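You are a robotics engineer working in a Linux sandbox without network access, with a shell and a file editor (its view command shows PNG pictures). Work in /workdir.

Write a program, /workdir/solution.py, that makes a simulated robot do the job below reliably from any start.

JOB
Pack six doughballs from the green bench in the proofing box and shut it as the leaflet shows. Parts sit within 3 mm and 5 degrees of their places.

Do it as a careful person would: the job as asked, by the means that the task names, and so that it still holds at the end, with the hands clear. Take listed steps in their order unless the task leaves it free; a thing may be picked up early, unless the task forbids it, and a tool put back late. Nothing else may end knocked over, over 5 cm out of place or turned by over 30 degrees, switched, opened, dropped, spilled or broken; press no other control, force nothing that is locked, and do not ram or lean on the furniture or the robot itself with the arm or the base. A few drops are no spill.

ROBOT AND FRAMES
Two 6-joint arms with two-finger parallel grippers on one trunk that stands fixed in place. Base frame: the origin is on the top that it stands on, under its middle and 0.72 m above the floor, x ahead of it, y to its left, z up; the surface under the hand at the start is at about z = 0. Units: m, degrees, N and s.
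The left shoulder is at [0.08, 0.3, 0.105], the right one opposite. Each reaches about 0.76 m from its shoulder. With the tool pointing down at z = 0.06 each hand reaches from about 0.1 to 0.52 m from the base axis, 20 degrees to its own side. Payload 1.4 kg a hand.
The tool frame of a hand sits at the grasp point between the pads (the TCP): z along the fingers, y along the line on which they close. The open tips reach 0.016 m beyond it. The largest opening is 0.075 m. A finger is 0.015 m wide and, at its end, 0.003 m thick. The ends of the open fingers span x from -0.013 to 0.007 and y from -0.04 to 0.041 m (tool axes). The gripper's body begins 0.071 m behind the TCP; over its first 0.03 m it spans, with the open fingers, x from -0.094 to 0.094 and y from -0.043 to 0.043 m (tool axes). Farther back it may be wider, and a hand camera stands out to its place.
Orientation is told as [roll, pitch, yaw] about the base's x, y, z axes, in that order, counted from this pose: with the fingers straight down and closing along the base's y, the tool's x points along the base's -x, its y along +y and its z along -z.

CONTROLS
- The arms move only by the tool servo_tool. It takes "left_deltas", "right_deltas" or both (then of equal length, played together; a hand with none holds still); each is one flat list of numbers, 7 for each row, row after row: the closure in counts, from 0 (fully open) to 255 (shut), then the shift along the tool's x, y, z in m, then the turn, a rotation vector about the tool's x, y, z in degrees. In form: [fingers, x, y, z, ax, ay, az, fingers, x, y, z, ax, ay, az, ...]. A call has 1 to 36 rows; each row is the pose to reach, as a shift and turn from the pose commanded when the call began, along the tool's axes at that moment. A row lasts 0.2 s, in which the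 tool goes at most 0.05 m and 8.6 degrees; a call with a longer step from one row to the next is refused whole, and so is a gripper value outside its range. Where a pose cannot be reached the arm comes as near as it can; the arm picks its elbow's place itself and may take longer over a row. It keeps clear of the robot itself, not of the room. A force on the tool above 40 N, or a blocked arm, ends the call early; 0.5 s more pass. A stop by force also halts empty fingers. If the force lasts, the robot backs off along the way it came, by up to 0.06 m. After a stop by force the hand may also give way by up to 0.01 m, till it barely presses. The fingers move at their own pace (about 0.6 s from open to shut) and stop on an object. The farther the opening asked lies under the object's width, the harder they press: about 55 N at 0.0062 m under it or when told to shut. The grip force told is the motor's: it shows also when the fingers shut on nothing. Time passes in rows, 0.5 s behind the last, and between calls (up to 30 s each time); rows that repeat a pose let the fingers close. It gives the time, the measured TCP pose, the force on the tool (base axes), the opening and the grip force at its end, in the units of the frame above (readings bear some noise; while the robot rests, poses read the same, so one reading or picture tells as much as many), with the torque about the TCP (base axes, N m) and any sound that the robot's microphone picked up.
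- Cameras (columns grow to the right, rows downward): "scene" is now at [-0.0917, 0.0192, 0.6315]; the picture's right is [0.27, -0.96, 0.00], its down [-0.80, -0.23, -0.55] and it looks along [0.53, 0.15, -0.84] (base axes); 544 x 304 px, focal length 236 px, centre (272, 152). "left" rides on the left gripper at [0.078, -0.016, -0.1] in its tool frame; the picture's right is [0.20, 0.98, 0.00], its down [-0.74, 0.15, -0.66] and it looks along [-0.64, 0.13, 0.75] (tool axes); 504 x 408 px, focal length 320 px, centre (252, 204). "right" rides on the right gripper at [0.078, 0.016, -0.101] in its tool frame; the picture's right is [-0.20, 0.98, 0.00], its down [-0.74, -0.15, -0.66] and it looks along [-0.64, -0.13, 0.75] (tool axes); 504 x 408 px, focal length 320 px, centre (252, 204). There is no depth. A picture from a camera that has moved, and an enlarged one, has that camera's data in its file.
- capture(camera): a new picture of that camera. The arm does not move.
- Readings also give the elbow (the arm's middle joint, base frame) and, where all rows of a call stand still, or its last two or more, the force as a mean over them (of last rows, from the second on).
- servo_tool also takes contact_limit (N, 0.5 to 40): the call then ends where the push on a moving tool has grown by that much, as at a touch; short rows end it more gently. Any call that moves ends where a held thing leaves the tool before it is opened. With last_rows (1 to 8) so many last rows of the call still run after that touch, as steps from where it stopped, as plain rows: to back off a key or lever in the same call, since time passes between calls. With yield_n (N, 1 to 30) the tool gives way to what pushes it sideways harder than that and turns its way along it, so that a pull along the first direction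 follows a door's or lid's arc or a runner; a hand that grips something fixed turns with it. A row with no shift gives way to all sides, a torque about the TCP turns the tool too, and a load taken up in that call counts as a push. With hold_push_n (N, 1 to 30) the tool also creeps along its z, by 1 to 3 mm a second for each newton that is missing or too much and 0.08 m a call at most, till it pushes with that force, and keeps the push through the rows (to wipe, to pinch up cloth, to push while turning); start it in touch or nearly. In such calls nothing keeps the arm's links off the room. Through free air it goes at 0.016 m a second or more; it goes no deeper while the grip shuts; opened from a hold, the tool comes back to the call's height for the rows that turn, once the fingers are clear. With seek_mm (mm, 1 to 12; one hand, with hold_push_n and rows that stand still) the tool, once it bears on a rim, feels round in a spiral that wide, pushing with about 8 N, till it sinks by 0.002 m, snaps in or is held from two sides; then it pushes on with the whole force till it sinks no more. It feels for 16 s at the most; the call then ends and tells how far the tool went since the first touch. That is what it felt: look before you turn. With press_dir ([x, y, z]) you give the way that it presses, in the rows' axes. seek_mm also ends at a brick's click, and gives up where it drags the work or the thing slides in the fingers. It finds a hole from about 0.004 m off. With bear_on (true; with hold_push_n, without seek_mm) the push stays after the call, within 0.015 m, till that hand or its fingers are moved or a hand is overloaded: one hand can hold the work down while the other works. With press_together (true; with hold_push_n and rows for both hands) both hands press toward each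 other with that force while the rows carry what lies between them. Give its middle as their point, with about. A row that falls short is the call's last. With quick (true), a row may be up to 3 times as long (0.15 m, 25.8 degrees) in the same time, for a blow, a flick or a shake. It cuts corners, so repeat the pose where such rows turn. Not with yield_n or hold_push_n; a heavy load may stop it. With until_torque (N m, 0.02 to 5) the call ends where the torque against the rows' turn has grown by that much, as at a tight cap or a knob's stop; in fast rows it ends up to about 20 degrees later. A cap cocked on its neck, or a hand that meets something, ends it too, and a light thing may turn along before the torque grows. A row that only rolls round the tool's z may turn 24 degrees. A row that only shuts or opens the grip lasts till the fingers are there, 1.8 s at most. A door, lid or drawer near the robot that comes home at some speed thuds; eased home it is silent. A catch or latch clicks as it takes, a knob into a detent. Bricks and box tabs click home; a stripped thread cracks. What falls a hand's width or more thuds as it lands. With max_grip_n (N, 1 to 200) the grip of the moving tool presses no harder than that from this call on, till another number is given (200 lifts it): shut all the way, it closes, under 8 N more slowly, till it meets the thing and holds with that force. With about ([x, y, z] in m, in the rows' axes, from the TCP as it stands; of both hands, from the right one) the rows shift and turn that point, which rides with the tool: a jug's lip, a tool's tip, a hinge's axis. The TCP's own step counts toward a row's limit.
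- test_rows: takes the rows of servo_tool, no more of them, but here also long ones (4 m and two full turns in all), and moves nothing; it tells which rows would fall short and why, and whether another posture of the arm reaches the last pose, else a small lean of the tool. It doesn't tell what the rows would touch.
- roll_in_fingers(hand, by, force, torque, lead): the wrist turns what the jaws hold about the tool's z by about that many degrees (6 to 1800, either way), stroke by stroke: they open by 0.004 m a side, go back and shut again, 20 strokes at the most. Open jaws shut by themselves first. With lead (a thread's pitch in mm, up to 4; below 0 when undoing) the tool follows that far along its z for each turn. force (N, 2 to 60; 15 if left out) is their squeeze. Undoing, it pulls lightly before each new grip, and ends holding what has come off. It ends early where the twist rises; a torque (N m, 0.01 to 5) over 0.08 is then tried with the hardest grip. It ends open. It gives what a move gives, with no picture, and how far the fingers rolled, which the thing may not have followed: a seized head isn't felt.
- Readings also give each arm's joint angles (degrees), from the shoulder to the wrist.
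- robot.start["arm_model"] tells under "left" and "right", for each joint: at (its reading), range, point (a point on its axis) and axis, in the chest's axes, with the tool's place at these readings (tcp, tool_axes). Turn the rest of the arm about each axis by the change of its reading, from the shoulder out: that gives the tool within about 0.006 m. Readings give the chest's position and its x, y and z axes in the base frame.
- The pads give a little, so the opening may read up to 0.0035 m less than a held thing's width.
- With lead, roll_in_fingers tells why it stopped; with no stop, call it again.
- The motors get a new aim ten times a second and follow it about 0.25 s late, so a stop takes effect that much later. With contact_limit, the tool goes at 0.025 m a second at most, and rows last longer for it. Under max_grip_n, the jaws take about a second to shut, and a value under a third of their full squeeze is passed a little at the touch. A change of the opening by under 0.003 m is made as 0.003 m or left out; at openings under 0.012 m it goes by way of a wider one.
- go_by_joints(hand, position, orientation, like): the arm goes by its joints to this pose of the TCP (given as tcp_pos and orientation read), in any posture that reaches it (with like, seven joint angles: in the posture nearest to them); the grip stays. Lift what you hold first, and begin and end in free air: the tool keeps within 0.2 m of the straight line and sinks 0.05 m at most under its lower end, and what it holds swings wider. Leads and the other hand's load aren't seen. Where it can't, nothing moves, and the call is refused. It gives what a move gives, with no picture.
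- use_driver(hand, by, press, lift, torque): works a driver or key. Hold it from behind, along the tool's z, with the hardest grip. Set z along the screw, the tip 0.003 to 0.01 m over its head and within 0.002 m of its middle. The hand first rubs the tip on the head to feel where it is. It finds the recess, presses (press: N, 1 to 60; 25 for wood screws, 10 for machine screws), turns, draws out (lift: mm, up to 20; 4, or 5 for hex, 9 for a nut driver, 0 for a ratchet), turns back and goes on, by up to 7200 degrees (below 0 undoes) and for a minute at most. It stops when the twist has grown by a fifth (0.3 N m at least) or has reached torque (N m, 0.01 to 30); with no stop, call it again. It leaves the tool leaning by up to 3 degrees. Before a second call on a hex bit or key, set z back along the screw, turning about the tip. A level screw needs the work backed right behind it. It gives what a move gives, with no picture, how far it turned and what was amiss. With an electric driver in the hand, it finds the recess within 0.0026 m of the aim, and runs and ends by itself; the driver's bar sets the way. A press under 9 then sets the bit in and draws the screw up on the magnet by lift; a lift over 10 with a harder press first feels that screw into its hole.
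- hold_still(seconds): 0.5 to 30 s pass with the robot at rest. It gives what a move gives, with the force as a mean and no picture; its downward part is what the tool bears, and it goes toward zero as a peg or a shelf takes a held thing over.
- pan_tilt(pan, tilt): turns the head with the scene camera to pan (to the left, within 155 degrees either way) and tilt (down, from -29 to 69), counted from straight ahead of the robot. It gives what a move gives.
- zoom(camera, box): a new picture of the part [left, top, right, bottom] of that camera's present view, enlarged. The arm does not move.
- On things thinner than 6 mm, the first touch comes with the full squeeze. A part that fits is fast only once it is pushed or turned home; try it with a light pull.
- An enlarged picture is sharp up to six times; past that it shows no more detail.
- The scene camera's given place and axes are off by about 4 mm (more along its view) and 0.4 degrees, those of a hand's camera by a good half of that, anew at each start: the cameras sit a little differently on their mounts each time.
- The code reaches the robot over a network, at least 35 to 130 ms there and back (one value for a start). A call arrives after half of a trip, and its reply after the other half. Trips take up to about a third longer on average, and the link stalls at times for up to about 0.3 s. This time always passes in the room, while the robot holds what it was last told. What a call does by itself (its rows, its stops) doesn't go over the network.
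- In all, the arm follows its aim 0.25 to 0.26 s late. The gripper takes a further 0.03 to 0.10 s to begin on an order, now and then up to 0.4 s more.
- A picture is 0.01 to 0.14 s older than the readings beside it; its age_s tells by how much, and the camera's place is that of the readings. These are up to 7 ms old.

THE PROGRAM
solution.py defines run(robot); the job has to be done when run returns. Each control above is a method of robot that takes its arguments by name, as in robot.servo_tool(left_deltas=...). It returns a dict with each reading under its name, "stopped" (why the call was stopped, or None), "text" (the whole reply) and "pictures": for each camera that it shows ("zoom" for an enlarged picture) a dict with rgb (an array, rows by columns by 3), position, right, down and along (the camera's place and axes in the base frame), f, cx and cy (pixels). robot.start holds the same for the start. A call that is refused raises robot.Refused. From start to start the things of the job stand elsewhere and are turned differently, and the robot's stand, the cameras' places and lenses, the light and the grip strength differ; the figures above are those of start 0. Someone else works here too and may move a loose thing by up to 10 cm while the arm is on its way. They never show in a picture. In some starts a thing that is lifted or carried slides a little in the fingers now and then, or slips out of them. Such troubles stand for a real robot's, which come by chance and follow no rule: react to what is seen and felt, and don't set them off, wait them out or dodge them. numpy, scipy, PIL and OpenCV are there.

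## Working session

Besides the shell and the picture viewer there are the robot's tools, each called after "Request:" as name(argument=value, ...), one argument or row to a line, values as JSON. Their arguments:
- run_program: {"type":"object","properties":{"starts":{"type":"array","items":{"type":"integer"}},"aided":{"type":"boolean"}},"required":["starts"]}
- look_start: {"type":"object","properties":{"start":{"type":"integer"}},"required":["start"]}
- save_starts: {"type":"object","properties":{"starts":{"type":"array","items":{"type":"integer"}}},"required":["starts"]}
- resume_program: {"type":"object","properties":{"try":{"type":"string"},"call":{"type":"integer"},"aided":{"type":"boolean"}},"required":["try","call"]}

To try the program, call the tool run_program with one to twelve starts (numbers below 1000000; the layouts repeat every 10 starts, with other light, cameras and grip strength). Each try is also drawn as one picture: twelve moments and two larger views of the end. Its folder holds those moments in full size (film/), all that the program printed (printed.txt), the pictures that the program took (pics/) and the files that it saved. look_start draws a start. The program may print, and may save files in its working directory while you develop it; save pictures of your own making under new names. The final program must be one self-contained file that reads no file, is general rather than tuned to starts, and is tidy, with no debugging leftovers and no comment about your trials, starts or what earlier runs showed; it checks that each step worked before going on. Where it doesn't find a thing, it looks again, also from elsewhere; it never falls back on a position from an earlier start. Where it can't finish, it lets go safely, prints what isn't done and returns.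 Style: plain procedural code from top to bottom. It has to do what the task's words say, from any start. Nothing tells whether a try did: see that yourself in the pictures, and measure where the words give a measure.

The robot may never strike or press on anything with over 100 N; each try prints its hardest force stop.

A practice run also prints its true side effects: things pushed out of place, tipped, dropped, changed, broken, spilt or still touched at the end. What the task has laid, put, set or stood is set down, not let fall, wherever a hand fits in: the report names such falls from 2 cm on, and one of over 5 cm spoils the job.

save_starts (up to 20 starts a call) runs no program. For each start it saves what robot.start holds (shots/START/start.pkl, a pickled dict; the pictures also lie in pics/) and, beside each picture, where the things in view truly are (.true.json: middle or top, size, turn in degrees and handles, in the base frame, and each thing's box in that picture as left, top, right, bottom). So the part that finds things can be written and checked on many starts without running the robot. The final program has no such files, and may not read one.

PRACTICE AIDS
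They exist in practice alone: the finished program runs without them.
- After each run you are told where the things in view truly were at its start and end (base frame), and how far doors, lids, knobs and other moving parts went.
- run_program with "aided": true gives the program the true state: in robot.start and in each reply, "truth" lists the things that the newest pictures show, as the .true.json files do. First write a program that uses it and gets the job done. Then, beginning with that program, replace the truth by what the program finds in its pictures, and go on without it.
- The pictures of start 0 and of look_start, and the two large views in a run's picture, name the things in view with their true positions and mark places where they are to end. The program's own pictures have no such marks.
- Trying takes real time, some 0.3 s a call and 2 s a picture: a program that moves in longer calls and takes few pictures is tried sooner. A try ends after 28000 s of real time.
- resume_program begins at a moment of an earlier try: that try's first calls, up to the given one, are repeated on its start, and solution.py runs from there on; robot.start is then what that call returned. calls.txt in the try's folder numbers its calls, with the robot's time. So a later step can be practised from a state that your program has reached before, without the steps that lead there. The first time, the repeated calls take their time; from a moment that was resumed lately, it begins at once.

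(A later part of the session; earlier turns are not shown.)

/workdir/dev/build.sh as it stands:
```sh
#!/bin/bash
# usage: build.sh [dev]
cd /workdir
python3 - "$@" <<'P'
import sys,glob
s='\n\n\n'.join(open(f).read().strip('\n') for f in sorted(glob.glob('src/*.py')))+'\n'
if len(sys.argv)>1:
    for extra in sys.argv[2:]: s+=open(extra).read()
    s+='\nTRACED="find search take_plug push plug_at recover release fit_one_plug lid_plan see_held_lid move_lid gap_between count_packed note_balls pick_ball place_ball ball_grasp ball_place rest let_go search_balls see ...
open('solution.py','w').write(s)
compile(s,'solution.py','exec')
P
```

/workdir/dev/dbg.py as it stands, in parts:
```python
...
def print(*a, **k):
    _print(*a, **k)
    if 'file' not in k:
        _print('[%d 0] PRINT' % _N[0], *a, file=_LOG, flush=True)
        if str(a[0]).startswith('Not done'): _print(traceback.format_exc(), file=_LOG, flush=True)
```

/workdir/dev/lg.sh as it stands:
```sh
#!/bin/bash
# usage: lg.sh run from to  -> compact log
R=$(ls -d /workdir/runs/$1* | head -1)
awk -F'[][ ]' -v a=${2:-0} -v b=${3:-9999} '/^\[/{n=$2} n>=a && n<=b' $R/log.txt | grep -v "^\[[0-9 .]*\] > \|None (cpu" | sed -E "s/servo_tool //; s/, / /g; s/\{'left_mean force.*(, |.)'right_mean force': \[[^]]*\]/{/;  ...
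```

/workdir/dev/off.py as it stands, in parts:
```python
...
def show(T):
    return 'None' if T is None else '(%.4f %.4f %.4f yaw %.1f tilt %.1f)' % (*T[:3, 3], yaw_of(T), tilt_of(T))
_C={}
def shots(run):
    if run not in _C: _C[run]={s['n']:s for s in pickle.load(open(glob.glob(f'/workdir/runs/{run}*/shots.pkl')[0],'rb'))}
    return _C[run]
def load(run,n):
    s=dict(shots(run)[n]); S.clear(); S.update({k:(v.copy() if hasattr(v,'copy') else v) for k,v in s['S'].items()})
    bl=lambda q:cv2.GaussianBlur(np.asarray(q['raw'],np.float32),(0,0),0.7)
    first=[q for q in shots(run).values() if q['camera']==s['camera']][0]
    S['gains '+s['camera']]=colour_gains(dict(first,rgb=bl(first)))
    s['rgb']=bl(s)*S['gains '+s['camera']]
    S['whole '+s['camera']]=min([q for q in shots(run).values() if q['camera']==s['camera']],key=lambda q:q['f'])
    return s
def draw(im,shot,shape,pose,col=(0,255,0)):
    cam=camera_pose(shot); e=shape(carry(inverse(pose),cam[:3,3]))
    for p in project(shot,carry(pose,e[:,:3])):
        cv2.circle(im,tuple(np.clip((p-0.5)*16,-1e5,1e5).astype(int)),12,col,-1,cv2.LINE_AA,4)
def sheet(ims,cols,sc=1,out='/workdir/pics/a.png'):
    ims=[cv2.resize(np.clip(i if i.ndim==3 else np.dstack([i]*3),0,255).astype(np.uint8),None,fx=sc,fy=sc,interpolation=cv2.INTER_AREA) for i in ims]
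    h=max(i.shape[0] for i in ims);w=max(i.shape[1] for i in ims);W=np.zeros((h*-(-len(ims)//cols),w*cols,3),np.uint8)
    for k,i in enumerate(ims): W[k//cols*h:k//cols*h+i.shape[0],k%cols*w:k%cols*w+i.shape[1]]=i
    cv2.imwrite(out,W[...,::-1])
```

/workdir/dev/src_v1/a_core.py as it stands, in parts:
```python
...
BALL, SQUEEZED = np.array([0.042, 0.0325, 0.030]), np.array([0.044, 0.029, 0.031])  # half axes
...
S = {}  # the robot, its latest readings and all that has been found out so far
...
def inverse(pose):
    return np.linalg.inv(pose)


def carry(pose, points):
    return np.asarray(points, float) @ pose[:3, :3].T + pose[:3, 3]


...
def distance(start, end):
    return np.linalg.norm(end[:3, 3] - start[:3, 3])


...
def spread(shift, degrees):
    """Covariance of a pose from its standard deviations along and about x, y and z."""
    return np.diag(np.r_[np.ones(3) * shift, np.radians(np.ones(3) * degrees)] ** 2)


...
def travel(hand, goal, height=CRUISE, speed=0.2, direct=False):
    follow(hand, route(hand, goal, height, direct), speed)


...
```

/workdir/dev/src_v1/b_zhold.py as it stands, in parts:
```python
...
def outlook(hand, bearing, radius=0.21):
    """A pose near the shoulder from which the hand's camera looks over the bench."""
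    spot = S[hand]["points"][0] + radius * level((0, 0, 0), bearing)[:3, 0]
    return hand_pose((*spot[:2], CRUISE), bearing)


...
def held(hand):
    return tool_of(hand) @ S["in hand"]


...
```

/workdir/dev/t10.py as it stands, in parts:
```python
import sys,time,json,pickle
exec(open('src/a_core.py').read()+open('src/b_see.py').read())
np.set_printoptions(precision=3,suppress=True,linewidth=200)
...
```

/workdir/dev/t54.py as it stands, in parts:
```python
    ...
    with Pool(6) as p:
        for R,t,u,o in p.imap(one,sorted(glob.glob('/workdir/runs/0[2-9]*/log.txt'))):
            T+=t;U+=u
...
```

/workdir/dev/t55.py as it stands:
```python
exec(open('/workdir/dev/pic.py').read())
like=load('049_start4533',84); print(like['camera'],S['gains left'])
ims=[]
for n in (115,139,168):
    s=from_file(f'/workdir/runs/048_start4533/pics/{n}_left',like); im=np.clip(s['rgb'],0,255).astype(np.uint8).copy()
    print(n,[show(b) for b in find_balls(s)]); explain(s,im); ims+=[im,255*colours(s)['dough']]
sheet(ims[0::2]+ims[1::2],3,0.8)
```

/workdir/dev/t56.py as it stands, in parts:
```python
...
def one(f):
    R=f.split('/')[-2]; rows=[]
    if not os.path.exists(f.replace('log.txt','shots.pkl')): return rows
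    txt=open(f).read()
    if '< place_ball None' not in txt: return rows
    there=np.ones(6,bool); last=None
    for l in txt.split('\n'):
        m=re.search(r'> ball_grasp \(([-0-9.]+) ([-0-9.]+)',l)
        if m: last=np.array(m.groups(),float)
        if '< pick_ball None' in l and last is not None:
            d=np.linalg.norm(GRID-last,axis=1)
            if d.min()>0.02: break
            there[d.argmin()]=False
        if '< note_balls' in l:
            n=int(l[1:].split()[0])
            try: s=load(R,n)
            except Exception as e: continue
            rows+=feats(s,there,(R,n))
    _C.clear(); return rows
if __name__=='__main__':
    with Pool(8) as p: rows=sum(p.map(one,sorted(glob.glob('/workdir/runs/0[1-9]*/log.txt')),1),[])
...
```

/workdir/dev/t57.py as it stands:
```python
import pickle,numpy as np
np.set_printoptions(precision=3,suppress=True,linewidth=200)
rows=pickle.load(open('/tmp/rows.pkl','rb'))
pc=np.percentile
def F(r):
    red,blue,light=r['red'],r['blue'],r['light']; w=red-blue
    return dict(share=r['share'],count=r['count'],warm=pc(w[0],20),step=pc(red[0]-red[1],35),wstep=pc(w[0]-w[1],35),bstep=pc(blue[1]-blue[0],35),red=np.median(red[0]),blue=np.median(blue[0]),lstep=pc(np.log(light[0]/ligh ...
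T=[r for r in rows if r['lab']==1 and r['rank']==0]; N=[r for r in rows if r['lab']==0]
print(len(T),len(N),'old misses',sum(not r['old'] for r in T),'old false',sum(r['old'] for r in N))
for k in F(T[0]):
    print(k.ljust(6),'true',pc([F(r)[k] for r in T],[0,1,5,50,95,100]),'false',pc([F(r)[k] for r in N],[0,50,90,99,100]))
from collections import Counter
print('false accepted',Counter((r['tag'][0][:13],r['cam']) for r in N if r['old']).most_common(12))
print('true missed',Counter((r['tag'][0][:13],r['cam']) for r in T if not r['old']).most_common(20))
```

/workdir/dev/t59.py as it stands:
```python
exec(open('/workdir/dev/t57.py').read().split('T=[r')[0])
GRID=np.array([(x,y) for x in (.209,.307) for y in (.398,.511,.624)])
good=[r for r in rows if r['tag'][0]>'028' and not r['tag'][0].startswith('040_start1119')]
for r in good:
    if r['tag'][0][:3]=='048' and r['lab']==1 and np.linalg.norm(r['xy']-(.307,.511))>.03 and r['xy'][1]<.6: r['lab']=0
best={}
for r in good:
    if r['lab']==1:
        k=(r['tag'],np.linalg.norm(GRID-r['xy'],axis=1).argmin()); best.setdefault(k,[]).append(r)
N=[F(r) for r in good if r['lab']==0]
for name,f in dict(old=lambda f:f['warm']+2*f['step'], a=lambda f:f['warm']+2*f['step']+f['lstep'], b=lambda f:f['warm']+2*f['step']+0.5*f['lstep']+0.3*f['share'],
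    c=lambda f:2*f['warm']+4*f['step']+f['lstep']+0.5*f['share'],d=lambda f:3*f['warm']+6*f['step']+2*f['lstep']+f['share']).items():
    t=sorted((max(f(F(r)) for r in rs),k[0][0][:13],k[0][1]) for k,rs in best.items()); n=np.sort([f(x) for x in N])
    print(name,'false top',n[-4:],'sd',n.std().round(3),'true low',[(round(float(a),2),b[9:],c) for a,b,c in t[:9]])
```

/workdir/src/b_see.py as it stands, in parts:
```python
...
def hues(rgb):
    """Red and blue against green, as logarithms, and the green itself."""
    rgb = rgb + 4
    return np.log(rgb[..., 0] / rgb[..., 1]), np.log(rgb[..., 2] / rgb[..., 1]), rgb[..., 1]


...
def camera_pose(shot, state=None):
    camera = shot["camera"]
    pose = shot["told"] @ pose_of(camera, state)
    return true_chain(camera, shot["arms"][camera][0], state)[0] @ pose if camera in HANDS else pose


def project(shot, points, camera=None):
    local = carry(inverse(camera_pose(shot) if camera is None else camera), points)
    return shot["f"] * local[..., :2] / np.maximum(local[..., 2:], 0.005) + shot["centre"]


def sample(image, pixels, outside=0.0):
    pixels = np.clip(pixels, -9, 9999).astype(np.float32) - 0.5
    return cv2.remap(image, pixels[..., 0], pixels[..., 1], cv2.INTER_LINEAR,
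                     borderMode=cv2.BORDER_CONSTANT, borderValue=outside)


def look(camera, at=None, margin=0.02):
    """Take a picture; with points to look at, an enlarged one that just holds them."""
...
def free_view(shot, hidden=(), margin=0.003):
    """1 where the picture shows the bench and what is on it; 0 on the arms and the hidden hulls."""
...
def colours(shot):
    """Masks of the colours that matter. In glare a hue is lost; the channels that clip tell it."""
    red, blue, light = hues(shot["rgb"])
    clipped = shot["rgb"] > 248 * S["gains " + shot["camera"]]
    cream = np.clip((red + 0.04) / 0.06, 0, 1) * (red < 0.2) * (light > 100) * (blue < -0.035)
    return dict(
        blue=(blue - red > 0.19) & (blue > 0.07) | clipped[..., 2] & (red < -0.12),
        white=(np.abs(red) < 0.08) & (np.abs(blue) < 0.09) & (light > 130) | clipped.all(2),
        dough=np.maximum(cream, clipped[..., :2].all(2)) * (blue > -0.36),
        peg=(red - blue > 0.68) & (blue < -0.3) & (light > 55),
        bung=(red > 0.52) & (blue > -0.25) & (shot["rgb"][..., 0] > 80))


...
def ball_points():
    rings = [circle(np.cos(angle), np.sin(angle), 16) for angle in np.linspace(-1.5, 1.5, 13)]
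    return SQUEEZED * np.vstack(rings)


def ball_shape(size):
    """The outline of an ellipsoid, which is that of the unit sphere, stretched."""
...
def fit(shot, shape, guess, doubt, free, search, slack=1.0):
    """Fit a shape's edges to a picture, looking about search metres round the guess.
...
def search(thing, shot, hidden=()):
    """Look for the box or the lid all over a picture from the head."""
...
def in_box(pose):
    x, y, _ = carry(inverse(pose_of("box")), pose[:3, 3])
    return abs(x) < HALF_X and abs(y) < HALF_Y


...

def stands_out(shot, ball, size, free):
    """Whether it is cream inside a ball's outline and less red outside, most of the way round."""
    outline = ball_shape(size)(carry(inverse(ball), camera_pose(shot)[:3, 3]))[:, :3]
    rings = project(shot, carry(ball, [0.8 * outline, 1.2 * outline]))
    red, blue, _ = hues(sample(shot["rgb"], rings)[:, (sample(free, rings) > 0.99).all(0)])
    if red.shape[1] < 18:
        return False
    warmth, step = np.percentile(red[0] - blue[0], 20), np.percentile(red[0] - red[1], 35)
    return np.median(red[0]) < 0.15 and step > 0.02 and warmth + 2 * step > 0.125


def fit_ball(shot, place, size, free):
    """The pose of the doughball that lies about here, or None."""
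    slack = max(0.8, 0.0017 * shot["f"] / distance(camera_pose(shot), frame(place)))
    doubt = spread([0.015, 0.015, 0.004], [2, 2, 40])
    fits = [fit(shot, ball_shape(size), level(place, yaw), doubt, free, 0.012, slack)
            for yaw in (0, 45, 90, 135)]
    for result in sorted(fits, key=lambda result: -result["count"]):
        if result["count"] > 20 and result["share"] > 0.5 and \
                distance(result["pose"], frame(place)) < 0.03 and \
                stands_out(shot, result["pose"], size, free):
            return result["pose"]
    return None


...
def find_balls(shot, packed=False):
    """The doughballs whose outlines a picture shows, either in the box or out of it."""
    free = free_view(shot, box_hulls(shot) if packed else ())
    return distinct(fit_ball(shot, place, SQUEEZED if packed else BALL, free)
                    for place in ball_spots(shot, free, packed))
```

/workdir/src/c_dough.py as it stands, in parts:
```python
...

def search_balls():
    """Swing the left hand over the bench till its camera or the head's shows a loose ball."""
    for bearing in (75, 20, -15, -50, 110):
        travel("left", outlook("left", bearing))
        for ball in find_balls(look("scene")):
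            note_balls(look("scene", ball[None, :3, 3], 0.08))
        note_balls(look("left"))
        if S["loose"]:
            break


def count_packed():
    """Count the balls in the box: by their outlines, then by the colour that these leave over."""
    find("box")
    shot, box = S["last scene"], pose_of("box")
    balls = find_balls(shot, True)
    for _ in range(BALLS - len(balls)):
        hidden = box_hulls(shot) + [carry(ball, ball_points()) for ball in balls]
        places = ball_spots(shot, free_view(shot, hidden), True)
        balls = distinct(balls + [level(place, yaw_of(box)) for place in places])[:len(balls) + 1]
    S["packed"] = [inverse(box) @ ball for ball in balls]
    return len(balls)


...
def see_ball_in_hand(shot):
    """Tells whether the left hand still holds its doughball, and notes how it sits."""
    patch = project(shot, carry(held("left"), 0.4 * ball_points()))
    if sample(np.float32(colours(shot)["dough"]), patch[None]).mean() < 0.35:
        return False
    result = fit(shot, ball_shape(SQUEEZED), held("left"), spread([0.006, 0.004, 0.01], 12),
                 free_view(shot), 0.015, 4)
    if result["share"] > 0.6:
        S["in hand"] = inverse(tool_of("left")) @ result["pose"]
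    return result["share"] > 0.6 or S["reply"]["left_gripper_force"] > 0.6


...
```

```bash
cd /workdir && cat > dev/t60.py <<'P'
exec(open('/workdir/dev/pic.py').read())
import re,os
from multiprocessing import Pool
cv2.setNumThreads(1)
GRID=np.array([(x,y) for x in (.209,.307) for y in (.398,.511,.624)])
CASTS=[(1,1,1),(.98,1,1.02),(1.03,1,1),(.98,1,.97)]
def one(f):
    R=f.split('/')[-2]; res=np.zeros((len(CASTS),3),int)
    txt=open(f).read()
    if not os.path.exists(f.replace('log.txt','shots.pkl')) or '< place_ball None' not in txt or '1119' in R: return R,res
    there=np.ones(6,bool); last=None; inpick=False
    for l in txt.split('\n'):
        m=re.search(r'> ball_grasp \(([-0-9.]+) ([-0-9.]+)',l)
        if m: last=np.array(m.groups(),float)
        if '> pick_ball' in l: inpick=True
        if '< pick_ball' in l: inpick=False
        if '< pick_ball None' in l: there[np.linalg.norm(GRID-last,axis=1).argmin()]=False
        if '< note_balls' in l:
            s=load(R,int(l[1:].split()[0]))
            for i,c in enumerate(CASTS):
                B=find_balls(dict(s,rgb=s['rgb']*np.float32(c)))
                res[i,2]+=sum(np.linalg.norm(GRID[there]-b[:2,3],axis=1).min(initial=1)>0.03 for b in B)
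                if inpick: res[i,0]+=1; res[i,1]+=not any(np.linalg.norm(b[:2,3]-last)<0.03 for b in B)
    _C.clear(); return R,res
if __name__=='__main__':
    with Pool(8) as p: out=p.map(one,[f for f in sorted(glob.glob('/workdir/runs/0[2-9]*/log.txt')) if f>'/workdir/runs/028'],1)
    print('hovers, missed, false per cast',sum(r for _,r in out).tolist(),[(R[4:],r[:,1].tolist(),r[:,2].tolist()) for R,r in out if r[:,1:].any()][:10])
P
time python3 dev/t60.py; python3 - <<'P'
def rep(f,a,b):
    s=open(f).read(); assert s.count(a)==1,(f,a,s.count(a)); open(f,'w').write(s.replace(a,b))
B,C='src/b_see.py','src/c_dough.py'
rep(B,'cream = np.clip((red + 0.04) / 0.06, 0, 1) * (red < 0.2) * (light > 100) * (blue < -0.035)','cream = np.clip((red + 0.06) / 0.08, 0, 1) * (red < 0.2) * (light > 100) * (blue < -0.025)')
s=open(B).read(); i=s.index('def stands_out'); j=s.index('def fit_ball')
s=s[:i]+'''def stands_out(shot, result, size, free):
    """Whether a fitted outline holds a ball: creamier and lighter inside, most of the way round."""
    ball = result["pose"]
    outline = ball_shape(size)(carry(inverse(ball), camera_pose(shot)[:3, 3]))[:, :3]
    rings = project(shot, carry(ball, [0.8 * outline, 1.2 * outline]))
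    red, blue, light = hues(sample(shot["rgb"], rings)[:, (sample(free, rings) > 0.99).all(0)])
    if red.shape[1] < 18 or np.median(red[0]) > 0.15:
        return False
    warmth = np.percentile(red[0] - blue[0], 20)
    redder, lighter = np.percentile([red[0] - red[1], np.log(light[0] / light[1])], 35, axis=1)
    return redder > 0.012 and warmth + 2 * redder + 0.5 * lighter + 0.3 * result["share"] > 0.35


'''+s[j:]
open(B,'w').write(s)
rep(B,'stands_out(shot, result["pose"], size, free)','stands_out(shot, result, size, free)')
rep(C,'''    """Tells whether the left hand still holds its doughball, and notes how it sits."""
    patch = project(shot, carry(held("left"), 0.4 * ball_points()))
    if sample(np.float32(colours(shot)["dough"]), patch[None]).mean() < 0.35:
        return False
''','''    """Note how the doughball sits in the hand. It is there if two of three signs say so."""
    patch = project(shot, carry(held("left"), 0.4 * ball_points()))
    colour = sample(np.float32(colours(shot)["dough"]), patch[None]).mean()
''')
rep(C,'''    return result["share"] > 0.6 or S["reply"]["left_gripper_force"] > 0.6
''','''    return sum([colour > 0.35, result["share"] > 0.6, S["reply"]["left_gripper_force"] > 0.6]) >= 2
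''')
P
time python3 dev/t60.py; python3 dev/t55.py 2>&1 | grep -E "^[0-9]"
```

```text
hovers, missed, false per cast [[137, 0, 0], [137, 5, 0], [137, 0, 5], [137, 2, 0]] [('start22', [0, 0, 0, 0], [0, 0, 2, 0]), ('start29', [0, 0, 0, 0], [0, 0, 1, 0]), ('start3032', [0, 0, 0, 0], [0, 0, 2, 0]), ('start4533', [0, 5, 0, 2], [0, 0, 0, 0])]
hovers, missed, false per cast [[137, 0, 0], [137, 0, 0], [137, 0, 23], [137, 0, 0]] [('start11', [0, 0, 0, 0], [0, 0, 2, 0]), ('start15', [0, 0, 0, 0], [0, 0, 1, 0]), ('start19', [0, 0, 0, 0], [0, 0, 1, 0]), ('start22', [0, 0, 0, 0], [0, 0, 5, 0]), ('start29', [0, 0, 0, 0], [0, 0, 6, 0]), ('start1077', [0, 0, 0, 0], [0, 0, 1, 0]), ('start1077', [0, 0, 0, 0], [0, 0, 1, 0]), ('start3032', [0, 0, 0, 0], [0, 0, 6, 0])]
115 ['(0.3085 0.5117 0.0271 yaw 86.1 tilt 0.1)']
139 ['(0.3088 0.5102 0.0294 yaw 90.9 tilt 0.0)']
168 ['(0.3085 0.5114 0.0277 yaw 89.0 tilt 0.3)']
real	2m30.964s
user	3m51.354s
sys	0m4.723s

real	1m52.600s
user	3m31.701s
sys	0m3.714s
```

```bash
cd /workdir && python3 - <<'P'
s=open('dev/t59.py').read()
s=s[:s.index('for r in good:\n    if r[\'tag\'][0][:3]')]+'''
for r in good:
    if r['tag'][0][:3]=='048' and r['lab']==1 and np.linalg.norm(r['xy']-(.307,.511))>.03 and np.linalg.norm(r['xy']-(.209,.624))>.03: r['lab']=0
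best={}
for r in good:
    if r['lab']==1: best.setdefault((r['tag'],np.linalg.norm(GRID-r['xy'],axis=1).argmin()),[]).append(F(r))
N=[F(r) for r in good if r['lab']==0]
for name,f in dict(a=lambda f:2*f['wstep']+0.5*f['lstep']+0.3*f['share'],b=lambda f:3*f['wstep']+0.5*f['lstep']+0.3*f['share'],c=lambda f:4*f['wstep']+f['lstep']+f['share'],d=lambda f:4*f['wstep']+f['lstep'],e=lambda f:6*f['wstep']+f['lstep']+f['share'],w=lambda f:f['wstep']).items():
    t=sorted((max(f(r) for r in rs),k[0][0][9:13],k[0][1]) for k,rs in best.items()); n=np.sort([f(x) for x in N])
    h=[round(float(a),3) for a,b,c in t if b=='4533' and c in (115,123,131,139,168)]
    print(name,'false top',n[-3:],'med',np.median(n).round(3),'true low',[(round(float(a),2),b,c) for a,b,c in t[:5]],'hover',h[:3])
'''
open('dev/t61.py','w').write(s)
P
python3 dev/t61.py
```

```text
a false top [0.255 0.255 0.256] med 0.151 true low [(0.25, '27', 14), (0.29, '19', 33), (0.3, '11', 34), (0.3, '31', 32), (0.31, '19', 14)] hover [0.396, 0.396, 0.426]
b false top [0.259 0.26  0.262] med 0.145 true low [(0.3, '27', 14), (0.33, '19', 33), (0.33, '31', 32), (0.34, '11', 34), (0.35, '19', 14)] hover [0.432, 0.434, 0.473]
c false top [0.806 0.809 0.828] med 0.528 true low [(0.83, '27', 14), (0.88, '19', 33), (0.9, '11', 34), (0.9, '15', 33), (0.92, '19', 14)] hover [1.152, 1.153, 1.224]
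d false top [0.103 0.103 0.113] med -0.035 true low [(-0.01, '27', 14), (0.12, '31', 32), (0.13, '4533', 31), (0.13, '19', 33), (0.15, '11', 34)] hover [0.255, 0.279, 0.29]
e false top [0.818 0.821 0.835] med 0.518 true low [(0.93, '27', 14), (0.95, '19', 33), (0.97, '11', 34), (0.99, '31', 32), (1.01, '15', 33)] hover [1.223, 1.224, 1.32]
w false top [0.014 0.014 0.014] med -0.005 true low [(0.01, '4533', 46), (0.01, '4533', 14), (0.02, '4533', 12), (0.02, '4533', 64), (0.02, '4533', 29)] hover [0.037, 0.045, 0.048]
```

```bash
cd /workdir && python3 - <<'P'
def rep(f,a,b):
    s=open(f).read(); assert s.count(a)==1,(f,a,s.count(a)); open(f,'w').write(s.replace(a,b))
B='src/b_see.py'
rep(B,'''    warmth = np.percentile(red[0] - blue[0], 20)
    redder, lighter = np.percentile([red[0] - red[1], np.log(light[0] / light[1])], 35, axis=1)
    return redder > 0.012 and warmth + 2 * redder + 0.5 * lighter + 0.3 * result["share"] > 0.35
''','''    warmer, lighter = (np.percentile(inside - outside, 35)
                       for inside, outside in (red - blue, np.log(light)))
    return warmer > 0.012 and 6 * warmer + lighter + result["share"] > 1
''')
P
python3 dev/t60.py; python3 dev/t55.py 2>&1 | grep -E "^[0-9]"; python3 dev/t54.py | cut -c1-150 | tail -5; python3 dev/t36.py > /tmp/after2.txt; for f in /tmp/after.txt /tmp/after2.txt; do python3 - $f <<'P'
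import sys,re
from collections import Counter
t=open(sys.argv[1]).read()
m=[(int(a),int(b)) for a,b in re.findall(r'balls (\d+) of (\d+)',t)]
print(sys.argv[1],'few',sum(a<2 for a,b in m),'false',sum(b-a for a,b in m),{k:t.count(k) for k in ('not found','box off','lid off','false packed','fingers','left box','right lid')})
print(Counter(tuple(round(float(v),1) for v in p) for l in re.findall(r"balls \d+ of \d+ ([^']*)'",t) for p in re.findall(r'\[([-0-9.]+), ([-0-9.]+)\]',l)).most_common(8))
P
done
```

```text
hovers, missed, false per cast [[137, 0, 0], [137, 0, 0], [137, 0, 15], [137, 0, 0]] [('start11', [0, 0, 0, 0], [0, 0, 2, 0]), ('start19', [0, 0, 0, 0], [0, 0, 1, 0]), ('start22', [0, 0, 0, 0], [0, 0, 3, 0]), ('start29', [0, 0, 0, 0], [0, 0, 5, 0]), ('start1077', [0, 0, 0, 0], [0, 0, 2, 0]), ('start3032', [0, 0, 0, 0], [0, 0, 2, 0])]
115 ['(0.3085 0.5117 0.0271 yaw 86.1 tilt 0.1)']
139 ['(0.3088 0.5102 0.0294 yaw 90.9 tilt 0.0)']
168 ['(0.3085 0.5114 0.0277 yaw 89.0 tilt 0.3)']
029_start30 [(123, 'placed', 6, 'new', 6, 'old', 6, 'strays', 1)]
040_start1119 [(86, 'placed', 3, 'new', 3, 'old', 4, 'strays', 0), (102, 'placed', 4, 'new', 4, 'old', 5, 'strays', 0), (107, 'placed', 4, 'new', 4, '
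041_start1062 [(112, 'placed', 4, 'new', 4, 'old', 5, 'strays', 0)]
049_start4422 [(94, 'placed', 4, 'new', 4, 'old', 5, 'strays', 0), (132, 'placed', 6, 'new', 6, 'old', 7, 'strays', 0)]
195 counts 0 by colour only
/tmp/after.txt few 1 false 110 {'not found': 0, 'box off': 1, 'lid off': 1, 'false packed': 0, 'fingers': 0, 'left box': 9, 'right lid': 0}
[((0.3, 0.4), 68), ((0.3, 0.3), 26), ((0.5, 0.4), 9), ((0.6, 0.9), 2), ((0.5, 0.5), 1), ((0.4, -0.4), 1), ((0.1, -0.5), 1), ((0.4, 0.4), 1)]
/tmp/after2.txt few 1 false 178 {'not found': 0, 'box off': 1, 'lid off': 1, 'false packed': 0, 'fingers': 0, 'left box': 9, 'right lid': 0}
[((0.3, 0.4), 80), ((0.3, 0.3), 35), ((0.5, 0.4), 18), ((0.6, 0.9), 16), ((0.6, 0.8), 10), ((0.4, 0.4), 7), ((0.5, 0.9), 5), ((0.7, 0.8), 4)]
```

```bash
cd /workdir && cat > dev/t62.py <<'P'
exec(open('/workdir/dev/pic.py').read())
import re
GRID=np.array([(x,y) for x in (.209,.307) for y in (.398,.511,.624)])
ims=[]
def info(s,b):
    free=free_view(s); outline=ball_shape(BALL)(carry(inverse(b),camera_pose(s)[:3,3]))[:,:3]
    rings=project(s,carry(b,[0.8*outline,1.2*outline])); red,blue,light=hues(sample(s['rgb'],rings)[:,(sample(free,rings)>0.99).all(0)])
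    w=red-blue; return 'n %d wstep %.3f lstep %.2f warm %.3f'%(red.shape[1],np.percentile(w[0]-w[1],35),np.percentile(np.log(light[0]/light[1]),35),np.percentile(w[0],20))
def crop(s,b):
    im=np.clip(s['rgb'],0,255).astype(np.uint8).copy(); draw(im,s,ball_shape(BALL),b); ims.append(cv2.resize(im,(300,220))); print(show(b),info(s,b))
for R in ('029_start29','029_start22','047_start3032'):
    k=0
    for l in open(f'/workdir/runs/{R}/log.txt'):
        if '< note_balls' in l and k<2:
            s=load(R,int(l[1:].split()[0])); s['rgb']*=np.float32((1.03,1,1))
            for b in find_balls(s):
                if np.linalg.norm(GRID-b[:2,3],axis=1).min()>0.03 and k<2: crop(s,b); k+=1
s=load('029_start30',123); im=np.clip(s['rgb'],0,255).astype(np.uint8).copy()
for b in find_balls(s,True): draw(im,s,ball_shape(SQUEEZED),b)
ims.append(cv2.resize(im,(300,220)))
sheet(ims,4)
P
python3 dev/t62.py
```

```text
(0.3455 0.4414 0.0314 yaw 59.7 tilt 0.1) n 35 wstep 0.036 lstep 0.13 warm 0.012
(0.3436 0.4354 0.0309 yaw 129.4 tilt 0.0) n 38 wstep 0.038 lstep 0.15 warm -0.000
(0.1716 0.6129 0.0306 yaw -14.1 tilt 0.0) n 32 wstep 0.053 lstep 0.01 warm 0.025
(0.1720 0.6115 0.0303 yaw 153.9 tilt 0.0) n 32 wstep 0.052 lstep 0.03 warm 0.023
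(0.1710 0.6109 0.0302 yaw -16.6 tilt 0.0) n 31 wstep 0.050 lstep 0.03 warm 0.027
(0.1718 0.6143 0.0315 yaw 103.2 tilt 0.2) n 29 wstep 0.030 lstep 0.09 warm 0.020
```

View /workdir/pics/a.png

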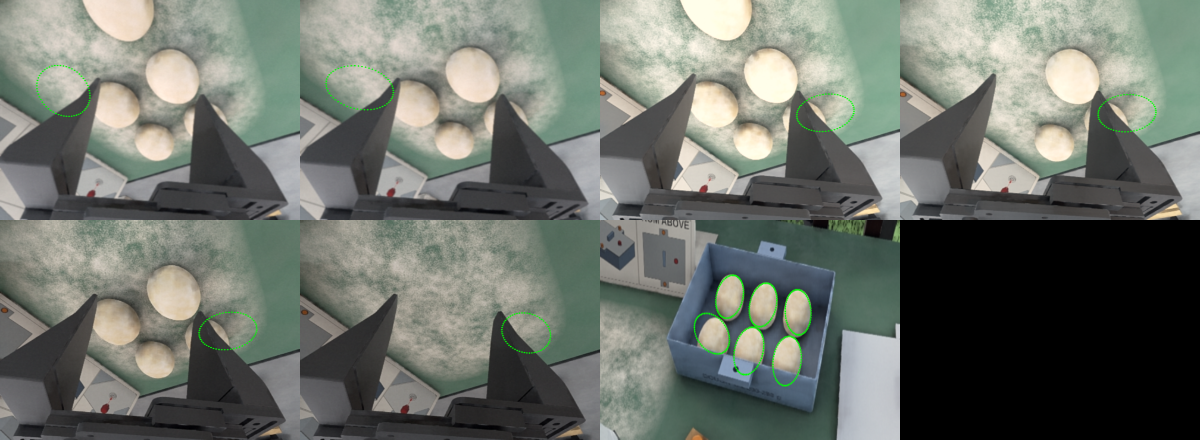

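```bash
cd /workdir && python3 - <<'P'
def rep(f,a,b):
    s=open(f).read(); assert s.count(a)==1,(f,a,s.count(a)); open(f,'w').write(s.replace(a,b))
B='src/b_see.py'
rep(B,'''    return warmer > 0.012 and 6 * warmer + lighter + result["share"] > 1
''','''    warmth = np.percentile(red[0] - blue[0], 20)
    return warmer > 0.012 and 3 * warmth + 6 * warmer + lighter + result["share"] > 1.2
''')
P
python3 dev/t60.py; python3 dev/t55.py 2>&1 | grep -E "^[0-9]"; python3 dev/t54.py | grep -v "'strays', 0)\]" | cut -c1-150 | tail -5; python3 dev/t36.py > /tmp/after2.txt; python3 - /tmp/after2.txt <<'P'
import sys,re
from collections import Counter
t=open(sys.argv[1]).read()
m=[(int(a),int(b)) for a,b in re.findall(r'balls (\d+) of (\d+)',t)]
print(sys.argv[1],'few',sum(a<2 for a,b in m),'false',sum(b-a for a,b in m),{k:t.count(k) for k in ('not found','box off','lid off','false packed','fingers','left box','right lid')})
print(Counter(tuple(round(float(v),1) for v in p) for l in re.findall(r"balls \d+ of \d+ ([^']*)'",t) for p in re.findall(r'\[([-0-9.]+), ([-0-9.]+)\]',l)).most_common(8))
P
```

```text
hovers, missed, false per cast [[137, 0, 0], [137, 0, 0], [137, 0, 3], [137, 0, 0]] [('start15', [0, 0, 0, 0], [0, 0, 1, 0]), ('start19', [0, 0, 0, 0], [0, 0, 1, 0]), ('start22', [0, 0, 0, 0], [0, 0, 1, 0])]
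115 ['(0.3085 0.5117 0.0271 yaw 86.1 tilt 0.1)']
139 ['(0.3088 0.5102 0.0294 yaw 90.9 tilt 0.0)']
168 ['(0.3085 0.5114 0.0277 yaw 89.0 tilt 0.3)']
195 counts 0 by colour only
/tmp/after2.txt few 1 false 118 {'not found': 0, 'box off': 1, 'lid off': 1, 'false packed': 0, 'fingers': 0, 'left box': 9, 'right lid': 0}
[((0.3, 0.4), 56), ((0.5, 0.4), 17), ((0.3, 0.3), 14), ((0.6, 0.9), 11), ((0.4, 0.4), 7), ((0.5, 0.9), 4), ((0.7, 0.8), 3), ((0.6, 0.8), 2)]
```

```bash
cd /workdir && python3 - <<'P'
s=open('src/c_dough.py').read(); i=s.index('def search_balls'); j=s.index('def count_packed')
s=s[:i]+'''def search_balls():
    """Swing the left hand over the bench till its camera, or else the head's, shows a ball."""
    for camera, bearings in (("left", (75, 110, 20, -15, -50)), ("scene", (-15, 110))):
        for bearing in bearings:
            travel("left", outlook("left", bearing))
            for ball in find_balls(look(camera)):
                note_balls(look(camera, ball[None, :3, 3], 0.08))
            if S["loose"]:
                return


'''+s[j:]
open('src/c_dough.py','w').write(s)
P
cat > dev/x7.py <<'P'

_count, _note, _search, _fb, _M = count_packed, note_balls, search_balls, find_balls, dict(blind=False, k=0, hand=True)
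def count_packed():
    n = _count(); _M['k'] = n; _M['blind'] = n in (1, 3, 5)
    if _M['blind']: S['loose'] = []
    return n
def note_balls(shot):
    return [] if _M['blind'] else _note(shot)
def find_balls(shot, packed=False):
    return [] if not _M['hand'] and shot['camera'] == 'left' else _fb(shot, packed)
def search_balls():
    _M['blind'] = False; _M['hand'] = _M['k'] != 3
    _search(); _M['hand'] = True
    print('search', _M['k'], [b[:2, 3].round(3).tolist() for b in S['loose']])
def fit_lid(): pass
def fit_pegs(): pass
def fit_bung(): pass
P
dev/build.sh dev dev/x7.py
```

```text
(no output)
```

Request:
run_program(
  starts=[4533,4422],
)

```text
start 4533: the program ran to its end; ended at 121 s after 86 calls; force stops 0; side effects: none; picture: runs/050_start4533/film.png
truly, at the start (base frame, m): doughball middle [0.209, 0.512, 0.028]; proofing box top [0.404, 0.157, 0.004], turned -91.0 degrees; doughball middle [0.209, 0.624, 0.028]; doughball middle [0.307, 0.624, 0.028]; doughball middle [0.307, 0.51, 0.027]; doughball middle [0.307, 0.398, 0.028]; proofing box middle [0.404, 0.157, 0.045], turned -91.0 degrees; proofing box lid middle [0.375, -0.169, 0.019], turned -91.0 degrees; vent bung middle [0.146, 0.035, 0.029], turned 170.0 degrees; locking peg middle [0.169, 0.163, 0.027], turned 170.0 degrees; locking peg middle [0.158, 0.099, 0.027], turned 170.0 degrees; proofing leaflet middle [0.56, 0.536, 0.133], turned -89.0 degrees; red towel middle [0.299, -0.548, 0.022], its own corners [[0.256, -0.653, 0.026], [0.387, -0.613, 0.003], [0.309, -0.586, 0.06], [0.2, -0.44, 0.003]], 19% lying open; peg block middle [0.158, 0.099, 0.013], turned 170.0 degrees
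truly, at the end (base frame, m): doughball middle [0.457, 0.077, 0.032]; proofing box top [0.404, 0.157, 0.004], turned -91.0 degrees; doughball middle [0.46, 0.159, 0.033]; doughball middle [0.461, 0.237, 0.032]; doughball middle [0.307, 0.51, 0.027]; proofing box middle [0.404, 0.157, 0.045], turned -91.0 degrees; proofing box lid middle [0.375, -0.169, 0.019], turned -91.0 degrees; vent bung middle [0.146, 0.035, 0.029], turned 170.0 degrees; locking peg middle [0.169, 0.163, 0.027], turned 170.0 degrees; locking peg middle [0.158, 0.099, 0.027], turned 170.0 degrees; red towel middle [0.299, -0.548, 0.022], its own corners [[0.256, -0.653, 0.026], [0.387, -0.613, 0.003], [0.309, -0.586, 0.06], [0.2, -0.44, 0.003]], 19% lying open; proofing leaflet middle [0.56, 0.536, 0.133], turned -89.0 degrees; peg block middle [0.158, 0.099, 0.013], turned 170.0 degrees; fire grate middle [0.243, 0.852, 0.018], turned 0.0 degrees
search 1 [[0.205, 0.624], [0.205, 0.509]]
search 3 []
Not done: packing the doughballs, shutting the lid, fitting the pegs, fitting the bung (only 3 doughballs show in the box).

start 4422: the program ran to its end; ended at 245 s after 156 calls; force stops 1, the hardest at 40 N; side effects: none; picture: runs/050_start4422/film.png
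truly, at the start (base frame, m): doughball middle [0.209, 0.512, 0.028]; proofing box top [0.387, 0.156, 0.004], turned -90.0 degrees; doughball middle [0.307, 0.624, 0.028]; doughball middle [0.307, 0.398, 0.028]; doughball middle [0.209, 0.399, 0.028]; doughball middle [0.209, 0.624, 0.028]; proofing box middle [0.387, 0.156, 0.045], turned -90.0 degrees; proofing box lid middle [0.377, -0.205, 0.019], turned -77.0 degrees; vent bung middle [0.167, 0.099, 0.029], turned -174.0 degrees; locking peg middle [0.153, 0.228, 0.027], turned -174.0 degrees; locking peg middle [0.16, 0.163, 0.027], turned -174.0 degrees; proofing leaflet middle [0.522, 0.538, 0.133], turned -91.0 degrees; red towel middle [0.299, -0.548, 0.022], its own corners [[0.256, -0.653, 0.026], [0.387, -0.613, 0.003], [0.309, -0.586, 0.06], [0.2, -0.44, 0.003]], 19% lying open; peg block middle [0.16, 0.163, 0.013], turned -174.0 degrees
truly, at the end (base frame, m): doughball middle [0.443, 0.078, 0.032]; doughball middle [0.443, 0.158, 0.033]; doughball middle [0.441, 0.238, 0.032]; doughball middle [0.335, 0.077, 0.032]; doughball middle [0.334, 0.159, 0.032]; doughball middle [0.333, 0.237, 0.032]; proofing box middle [0.387, 0.156, 0.045], turned -90.0 degrees; proofing box lid middle [0.377, -0.205, 0.019], turned -77.0 degrees; vent bung middle [0.167, 0.099, 0.029], turned -174.0 degrees; locking peg middle [0.153, 0.228, 0.027], turned -174.0 degrees; locking peg middle [0.16, 0.163, 0.027], turned -174.0 degrees; red towel middle [0.299, -0.548, 0.022], its own corners [[0.256, -0.653, 0.026], [0.387, -0.613, 0.003], [0.309, -0.586, 0.06], [0.2, -0.44, 0.003]], 19% lying open; peg block middle [0.16, 0.163, 0.013], turned -174.0 degrees; fire grate middle [0.243, 0.852, 0.018], turned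 0.0 degrees
search 1 [[0.208, 0.627], [0.207, 0.51]]
search 3 [[0.302, 0.506]]
trying again, as the left hand was stopped: stopped in row 11 (left hand): the force on the tool passed its limit at 40 N (the readings are from after the stop); the commanded pose is now the measured one
trying again, as a doughball lies where the hand can't take it
search 5 [[0.208, 0.629]]
Done: six doughballs are in the box; lid, pegs and bung are home.
```

```bash
cd /workdir && dev/build.sh && awk 'length>100{print FILENAME": "FNR": "length}' src/*.py; cp solution.py dev/good_v3.py
```

```text
(no output)
```

```bash
cd /workdir && grep -n "passed its limit" runs/050_start4422/log.txt | cut -c1-20; N=$(grep "passed its limit" runs/050_start4422/log.txt | head -1 | sed -E 's/^\[([0-9]+).*/\1/'); W=150 dev/lg.sh 050_start4422 $((N-12)) $((N+8)) | grep -v "fit " | head -40; grep -E "> pick_ball|< ball_grasp" runs/050_start4422/log.txt | awk -F'[][ ]' -v n=$N '$2>n-10 && $2<n+10' | cut -c1-110
```

```text
222:[100 149.6]   se
223:[100 153.8] < pi
225:[100 0] PRINT tr
[88 128.2] left 3 {'max_grip_n': 4.5} [.3083 .5117 .0279] [-.9 .2 89.4] F [-1.0 .3 .3] w .0508 3.3 stopped in row 3 (left hand): the held thing left t
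[89 131.0] left 6 [.3079 .5116 .0279] [-.8 .2 89.4] F [-.6 -.7 .7] w .0508 3.0 {}
[89 132.8] < ball_place (.3334 .0802 .0379 yaw -179.7 tilt 180.0) 
[90 132.8] left 26 [.3342 .0773 .1409] [-3.9 -3.9 -.1] F [2.9 -2.4 -.5] w .0504 2.1 
[91 139.0] < see_ball_in_hand True 
[92 139.0] < ball_place (.3350 .0784 .0373 yaw -179.7 tilt 180.0) 
[93 139.0] left 6 [.335 .0743 .0475] [-1.4 -.3 -.1] F [-.4 .6 .2] w .0504 1.8 
[94 141.5] left 2 [.3331 .0748 .0367] [-1.0 .2 .0] F [-1.6 1.4 -1.3] w .0504 2.1 
[95 142.6] left 3 [.3337 .0742 .0369] [-1.0 .2 .0] F [-1.2 1.1 .3] w .0684 .0 {}
[96 144.0] left 7 [.3354 .0737 .1438] [-4.2 -3.2 .3] F [-2.8 1.0 -1.5] w .0684 .1 
[97 146.1] left 14 [.2094 .4493 .1419] [-1.3 -.2 44.9] F [.4 .4 1.0] w .0749 .0 
[98 149.6] < count_packed 4 
[99 149.6] < note_balls [(.3068 .6253 .0313 yaw 63.5 tilt 1.1)] 
[99 149.6] < ball_grasp (.4510 .5723 .0290 yaw -120.2 tilt 170.0) 
[100 149.6] left 11 [.4555 .5725 .108] [-5.1 -16.7 60.2] F [-.1 -.2 -.9] w .0749 .0 stopped in row 11 (left hand): the force on the tool passed its li
[100 153.8] < pick_ball RAISED Trouble('the left hand was stopped: stopped in row 11 (left hand): the force on the tool passed its limit at 40 N (the 
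[100 0] PRINT trying again as the left hand was stopped: stopped in row 11 (left hand): the force on the tool passed its limit at 40 N (the readings a
[101 153.8] left 3 [.4555 .5725 .1081] [-5.1 -16.8 60.2] F [-1.0 .1 -.6] w .0749 .1 { 'stops so far': '1 the hardest at 40 N'}
[102 155.0] left 3 [.4564 .5735 .1473] [-7.4 -21.4 61.0] F [3.9 1.7 2.2] w .0749 .2 {'stops so far': '1 the hardest at 40 N'}
[103 156.2] left 9 [.2086 .449 .1434] [-.9 -.6 44.8] F [1.5 1.9 1.2] w .0749 .0 {'stops so far': '1 the hardest at 40 N'}
[104 158.7] < count_packed 4 
[105 158.7] < note_balls [(.3073 .6290 .0299 yaw 60.9 tilt .6)] 
[105 158.7] < ball_grasp (.4510 .5723 .0290 yaw -120.2 tilt 170.0) 
[106 158.7] left 11 [.451 .5706 .0971] [-3.7 -14.8 59.9] F [-1.5 -.2 4.9] w .0749 .2 {'stops so far': '1 the hardest at 40 N'}
[107 162.6] < note_balls [(.6135 .5675 .0301 yaw 128.6 tilt .0)] 
[107 162.6] < ball_grasp (.6135 .5675 .0338 yaw -51.4 tilt 154.1) 
[108 162.6] left 18 [.608 .5655 .1277] [-31.5 13.2 125.1] F [-26.1 -4.5 26.0] w .0742 .1 {'stops so far': '1 the hardest at 40 N'}
[99 149.6] > pick_ball (0.4510 0.5723 0.0306 yaw 59.8 tilt 0.0)
[99 149.6] < ball_grasp (0.4510 0.5723 0.0290 yaw -120.2 tilt 170.0) (cpu 0.4)
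[105 158.7] > pick_ball (0.4510 0.5723 0.0306 yaw 59.8 tilt 0.0)
[105 158.7] < ball_grasp (0.4510 0.5723 0.0290 yaw -120.2 tilt 170.0) (cpu 0.4)
[107 162.6] < ball_grasp (0.6135 0.5675 0.0338 yaw -51.4 tilt 154.1) (cpu 1.4)
[109 168.7] < ball_grasp RAISED Trouble("a doughball lies where the hand can't take it")
```

```bash
cd /workdir && grep -E "< note_balls" runs/050_start4422/log.txt | awk -F'[][ ]' '$2>78 && $2<108' | cut -c1-190; cat > dev/t63.py <<'P'
exec(open('/workdir/dev/pic.py').read())
GRID=np.array([(x,y) for x in (.209,.307) for y in (.398,.511,.624)])
R='050_start4422'; ims=[]
for n,s in shots(R).items():
    if s['camera']=='left' and 78<n<108:
        s=load(R,n); free=free_view(s)
        for b in find_balls(s):
            if np.linalg.norm(GRID-b[:2,3],axis=1).min()>0.04 and not in_box(b):
                outline=ball_shape(BALL)(carry(inverse(b),camera_pose(s)[:3,3]))[:,:3]
                rings=project(s,carry(b,[0.8*outline,1.2*outline])); red,blue,light=hues(sample(s['rgb'],rings)[:,(sample(free,rings)>0.99).all(0)]); w=red-blue
                r=fit(s,ball_shape(BALL),b,spread([0.015,0.015,0.004],[2,2,40]),free,0.003,max(0.8,0.0017*s['f']/distance(camera_pose(s),b)))
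                print(n,show(b),'n %d wstep %.3f rstep %.3f lstep %.2f warm %.3f share %.2f'%(red.shape[1],np.percentile(w[0]-w[1],35),np.percentile(red[0]-red[1],35),np.percentile(np.log(light[0]/light[1]),35),np.percentile(w[0],20),r['share']))
                im=np.clip(s['rgb'],0,255).astype(np.uint8).copy(); draw(im,s,ball_shape(BALL),b); ims.append(im)
sheet(ims,3,0.8)
P
python3 dev/t63.py
```

```text
[81 116.5] < note_balls [(0.3016 0.5058 0.0311 yaw 87.8 tilt 0.0)] (cpu 0.1)
[83 122.9] < note_balls [(0.3092 0.6266 0.0305 yaw 88.7 tilt 1.1), (0.3091 0.5126 0.0280 yaw 89.8 tilt 0.5), (0.4510 0.5723 0.0306 yaw 59.8 tilt 0.0)] (cpu 0.1)
[99 149.6] < note_balls [(0.3068 0.6253 0.0313 yaw 63.5 tilt 1.1)] (cpu 0.1)
[105 158.7] < note_balls [(0.3073 0.6290 0.0299 yaw 60.9 tilt 0.6)] (cpu 0.1)
[107 162.6] < note_balls [(0.6135 0.5675 0.0301 yaw 128.6 tilt 0.0)] (cpu 0.2)
107 (0.6127 0.5667 0.0302 yaw 124.3 tilt 0.1) n 36 wstep 0.038 rstep 0.012 lstep 0.22 warm 0.076 share 0.59
```

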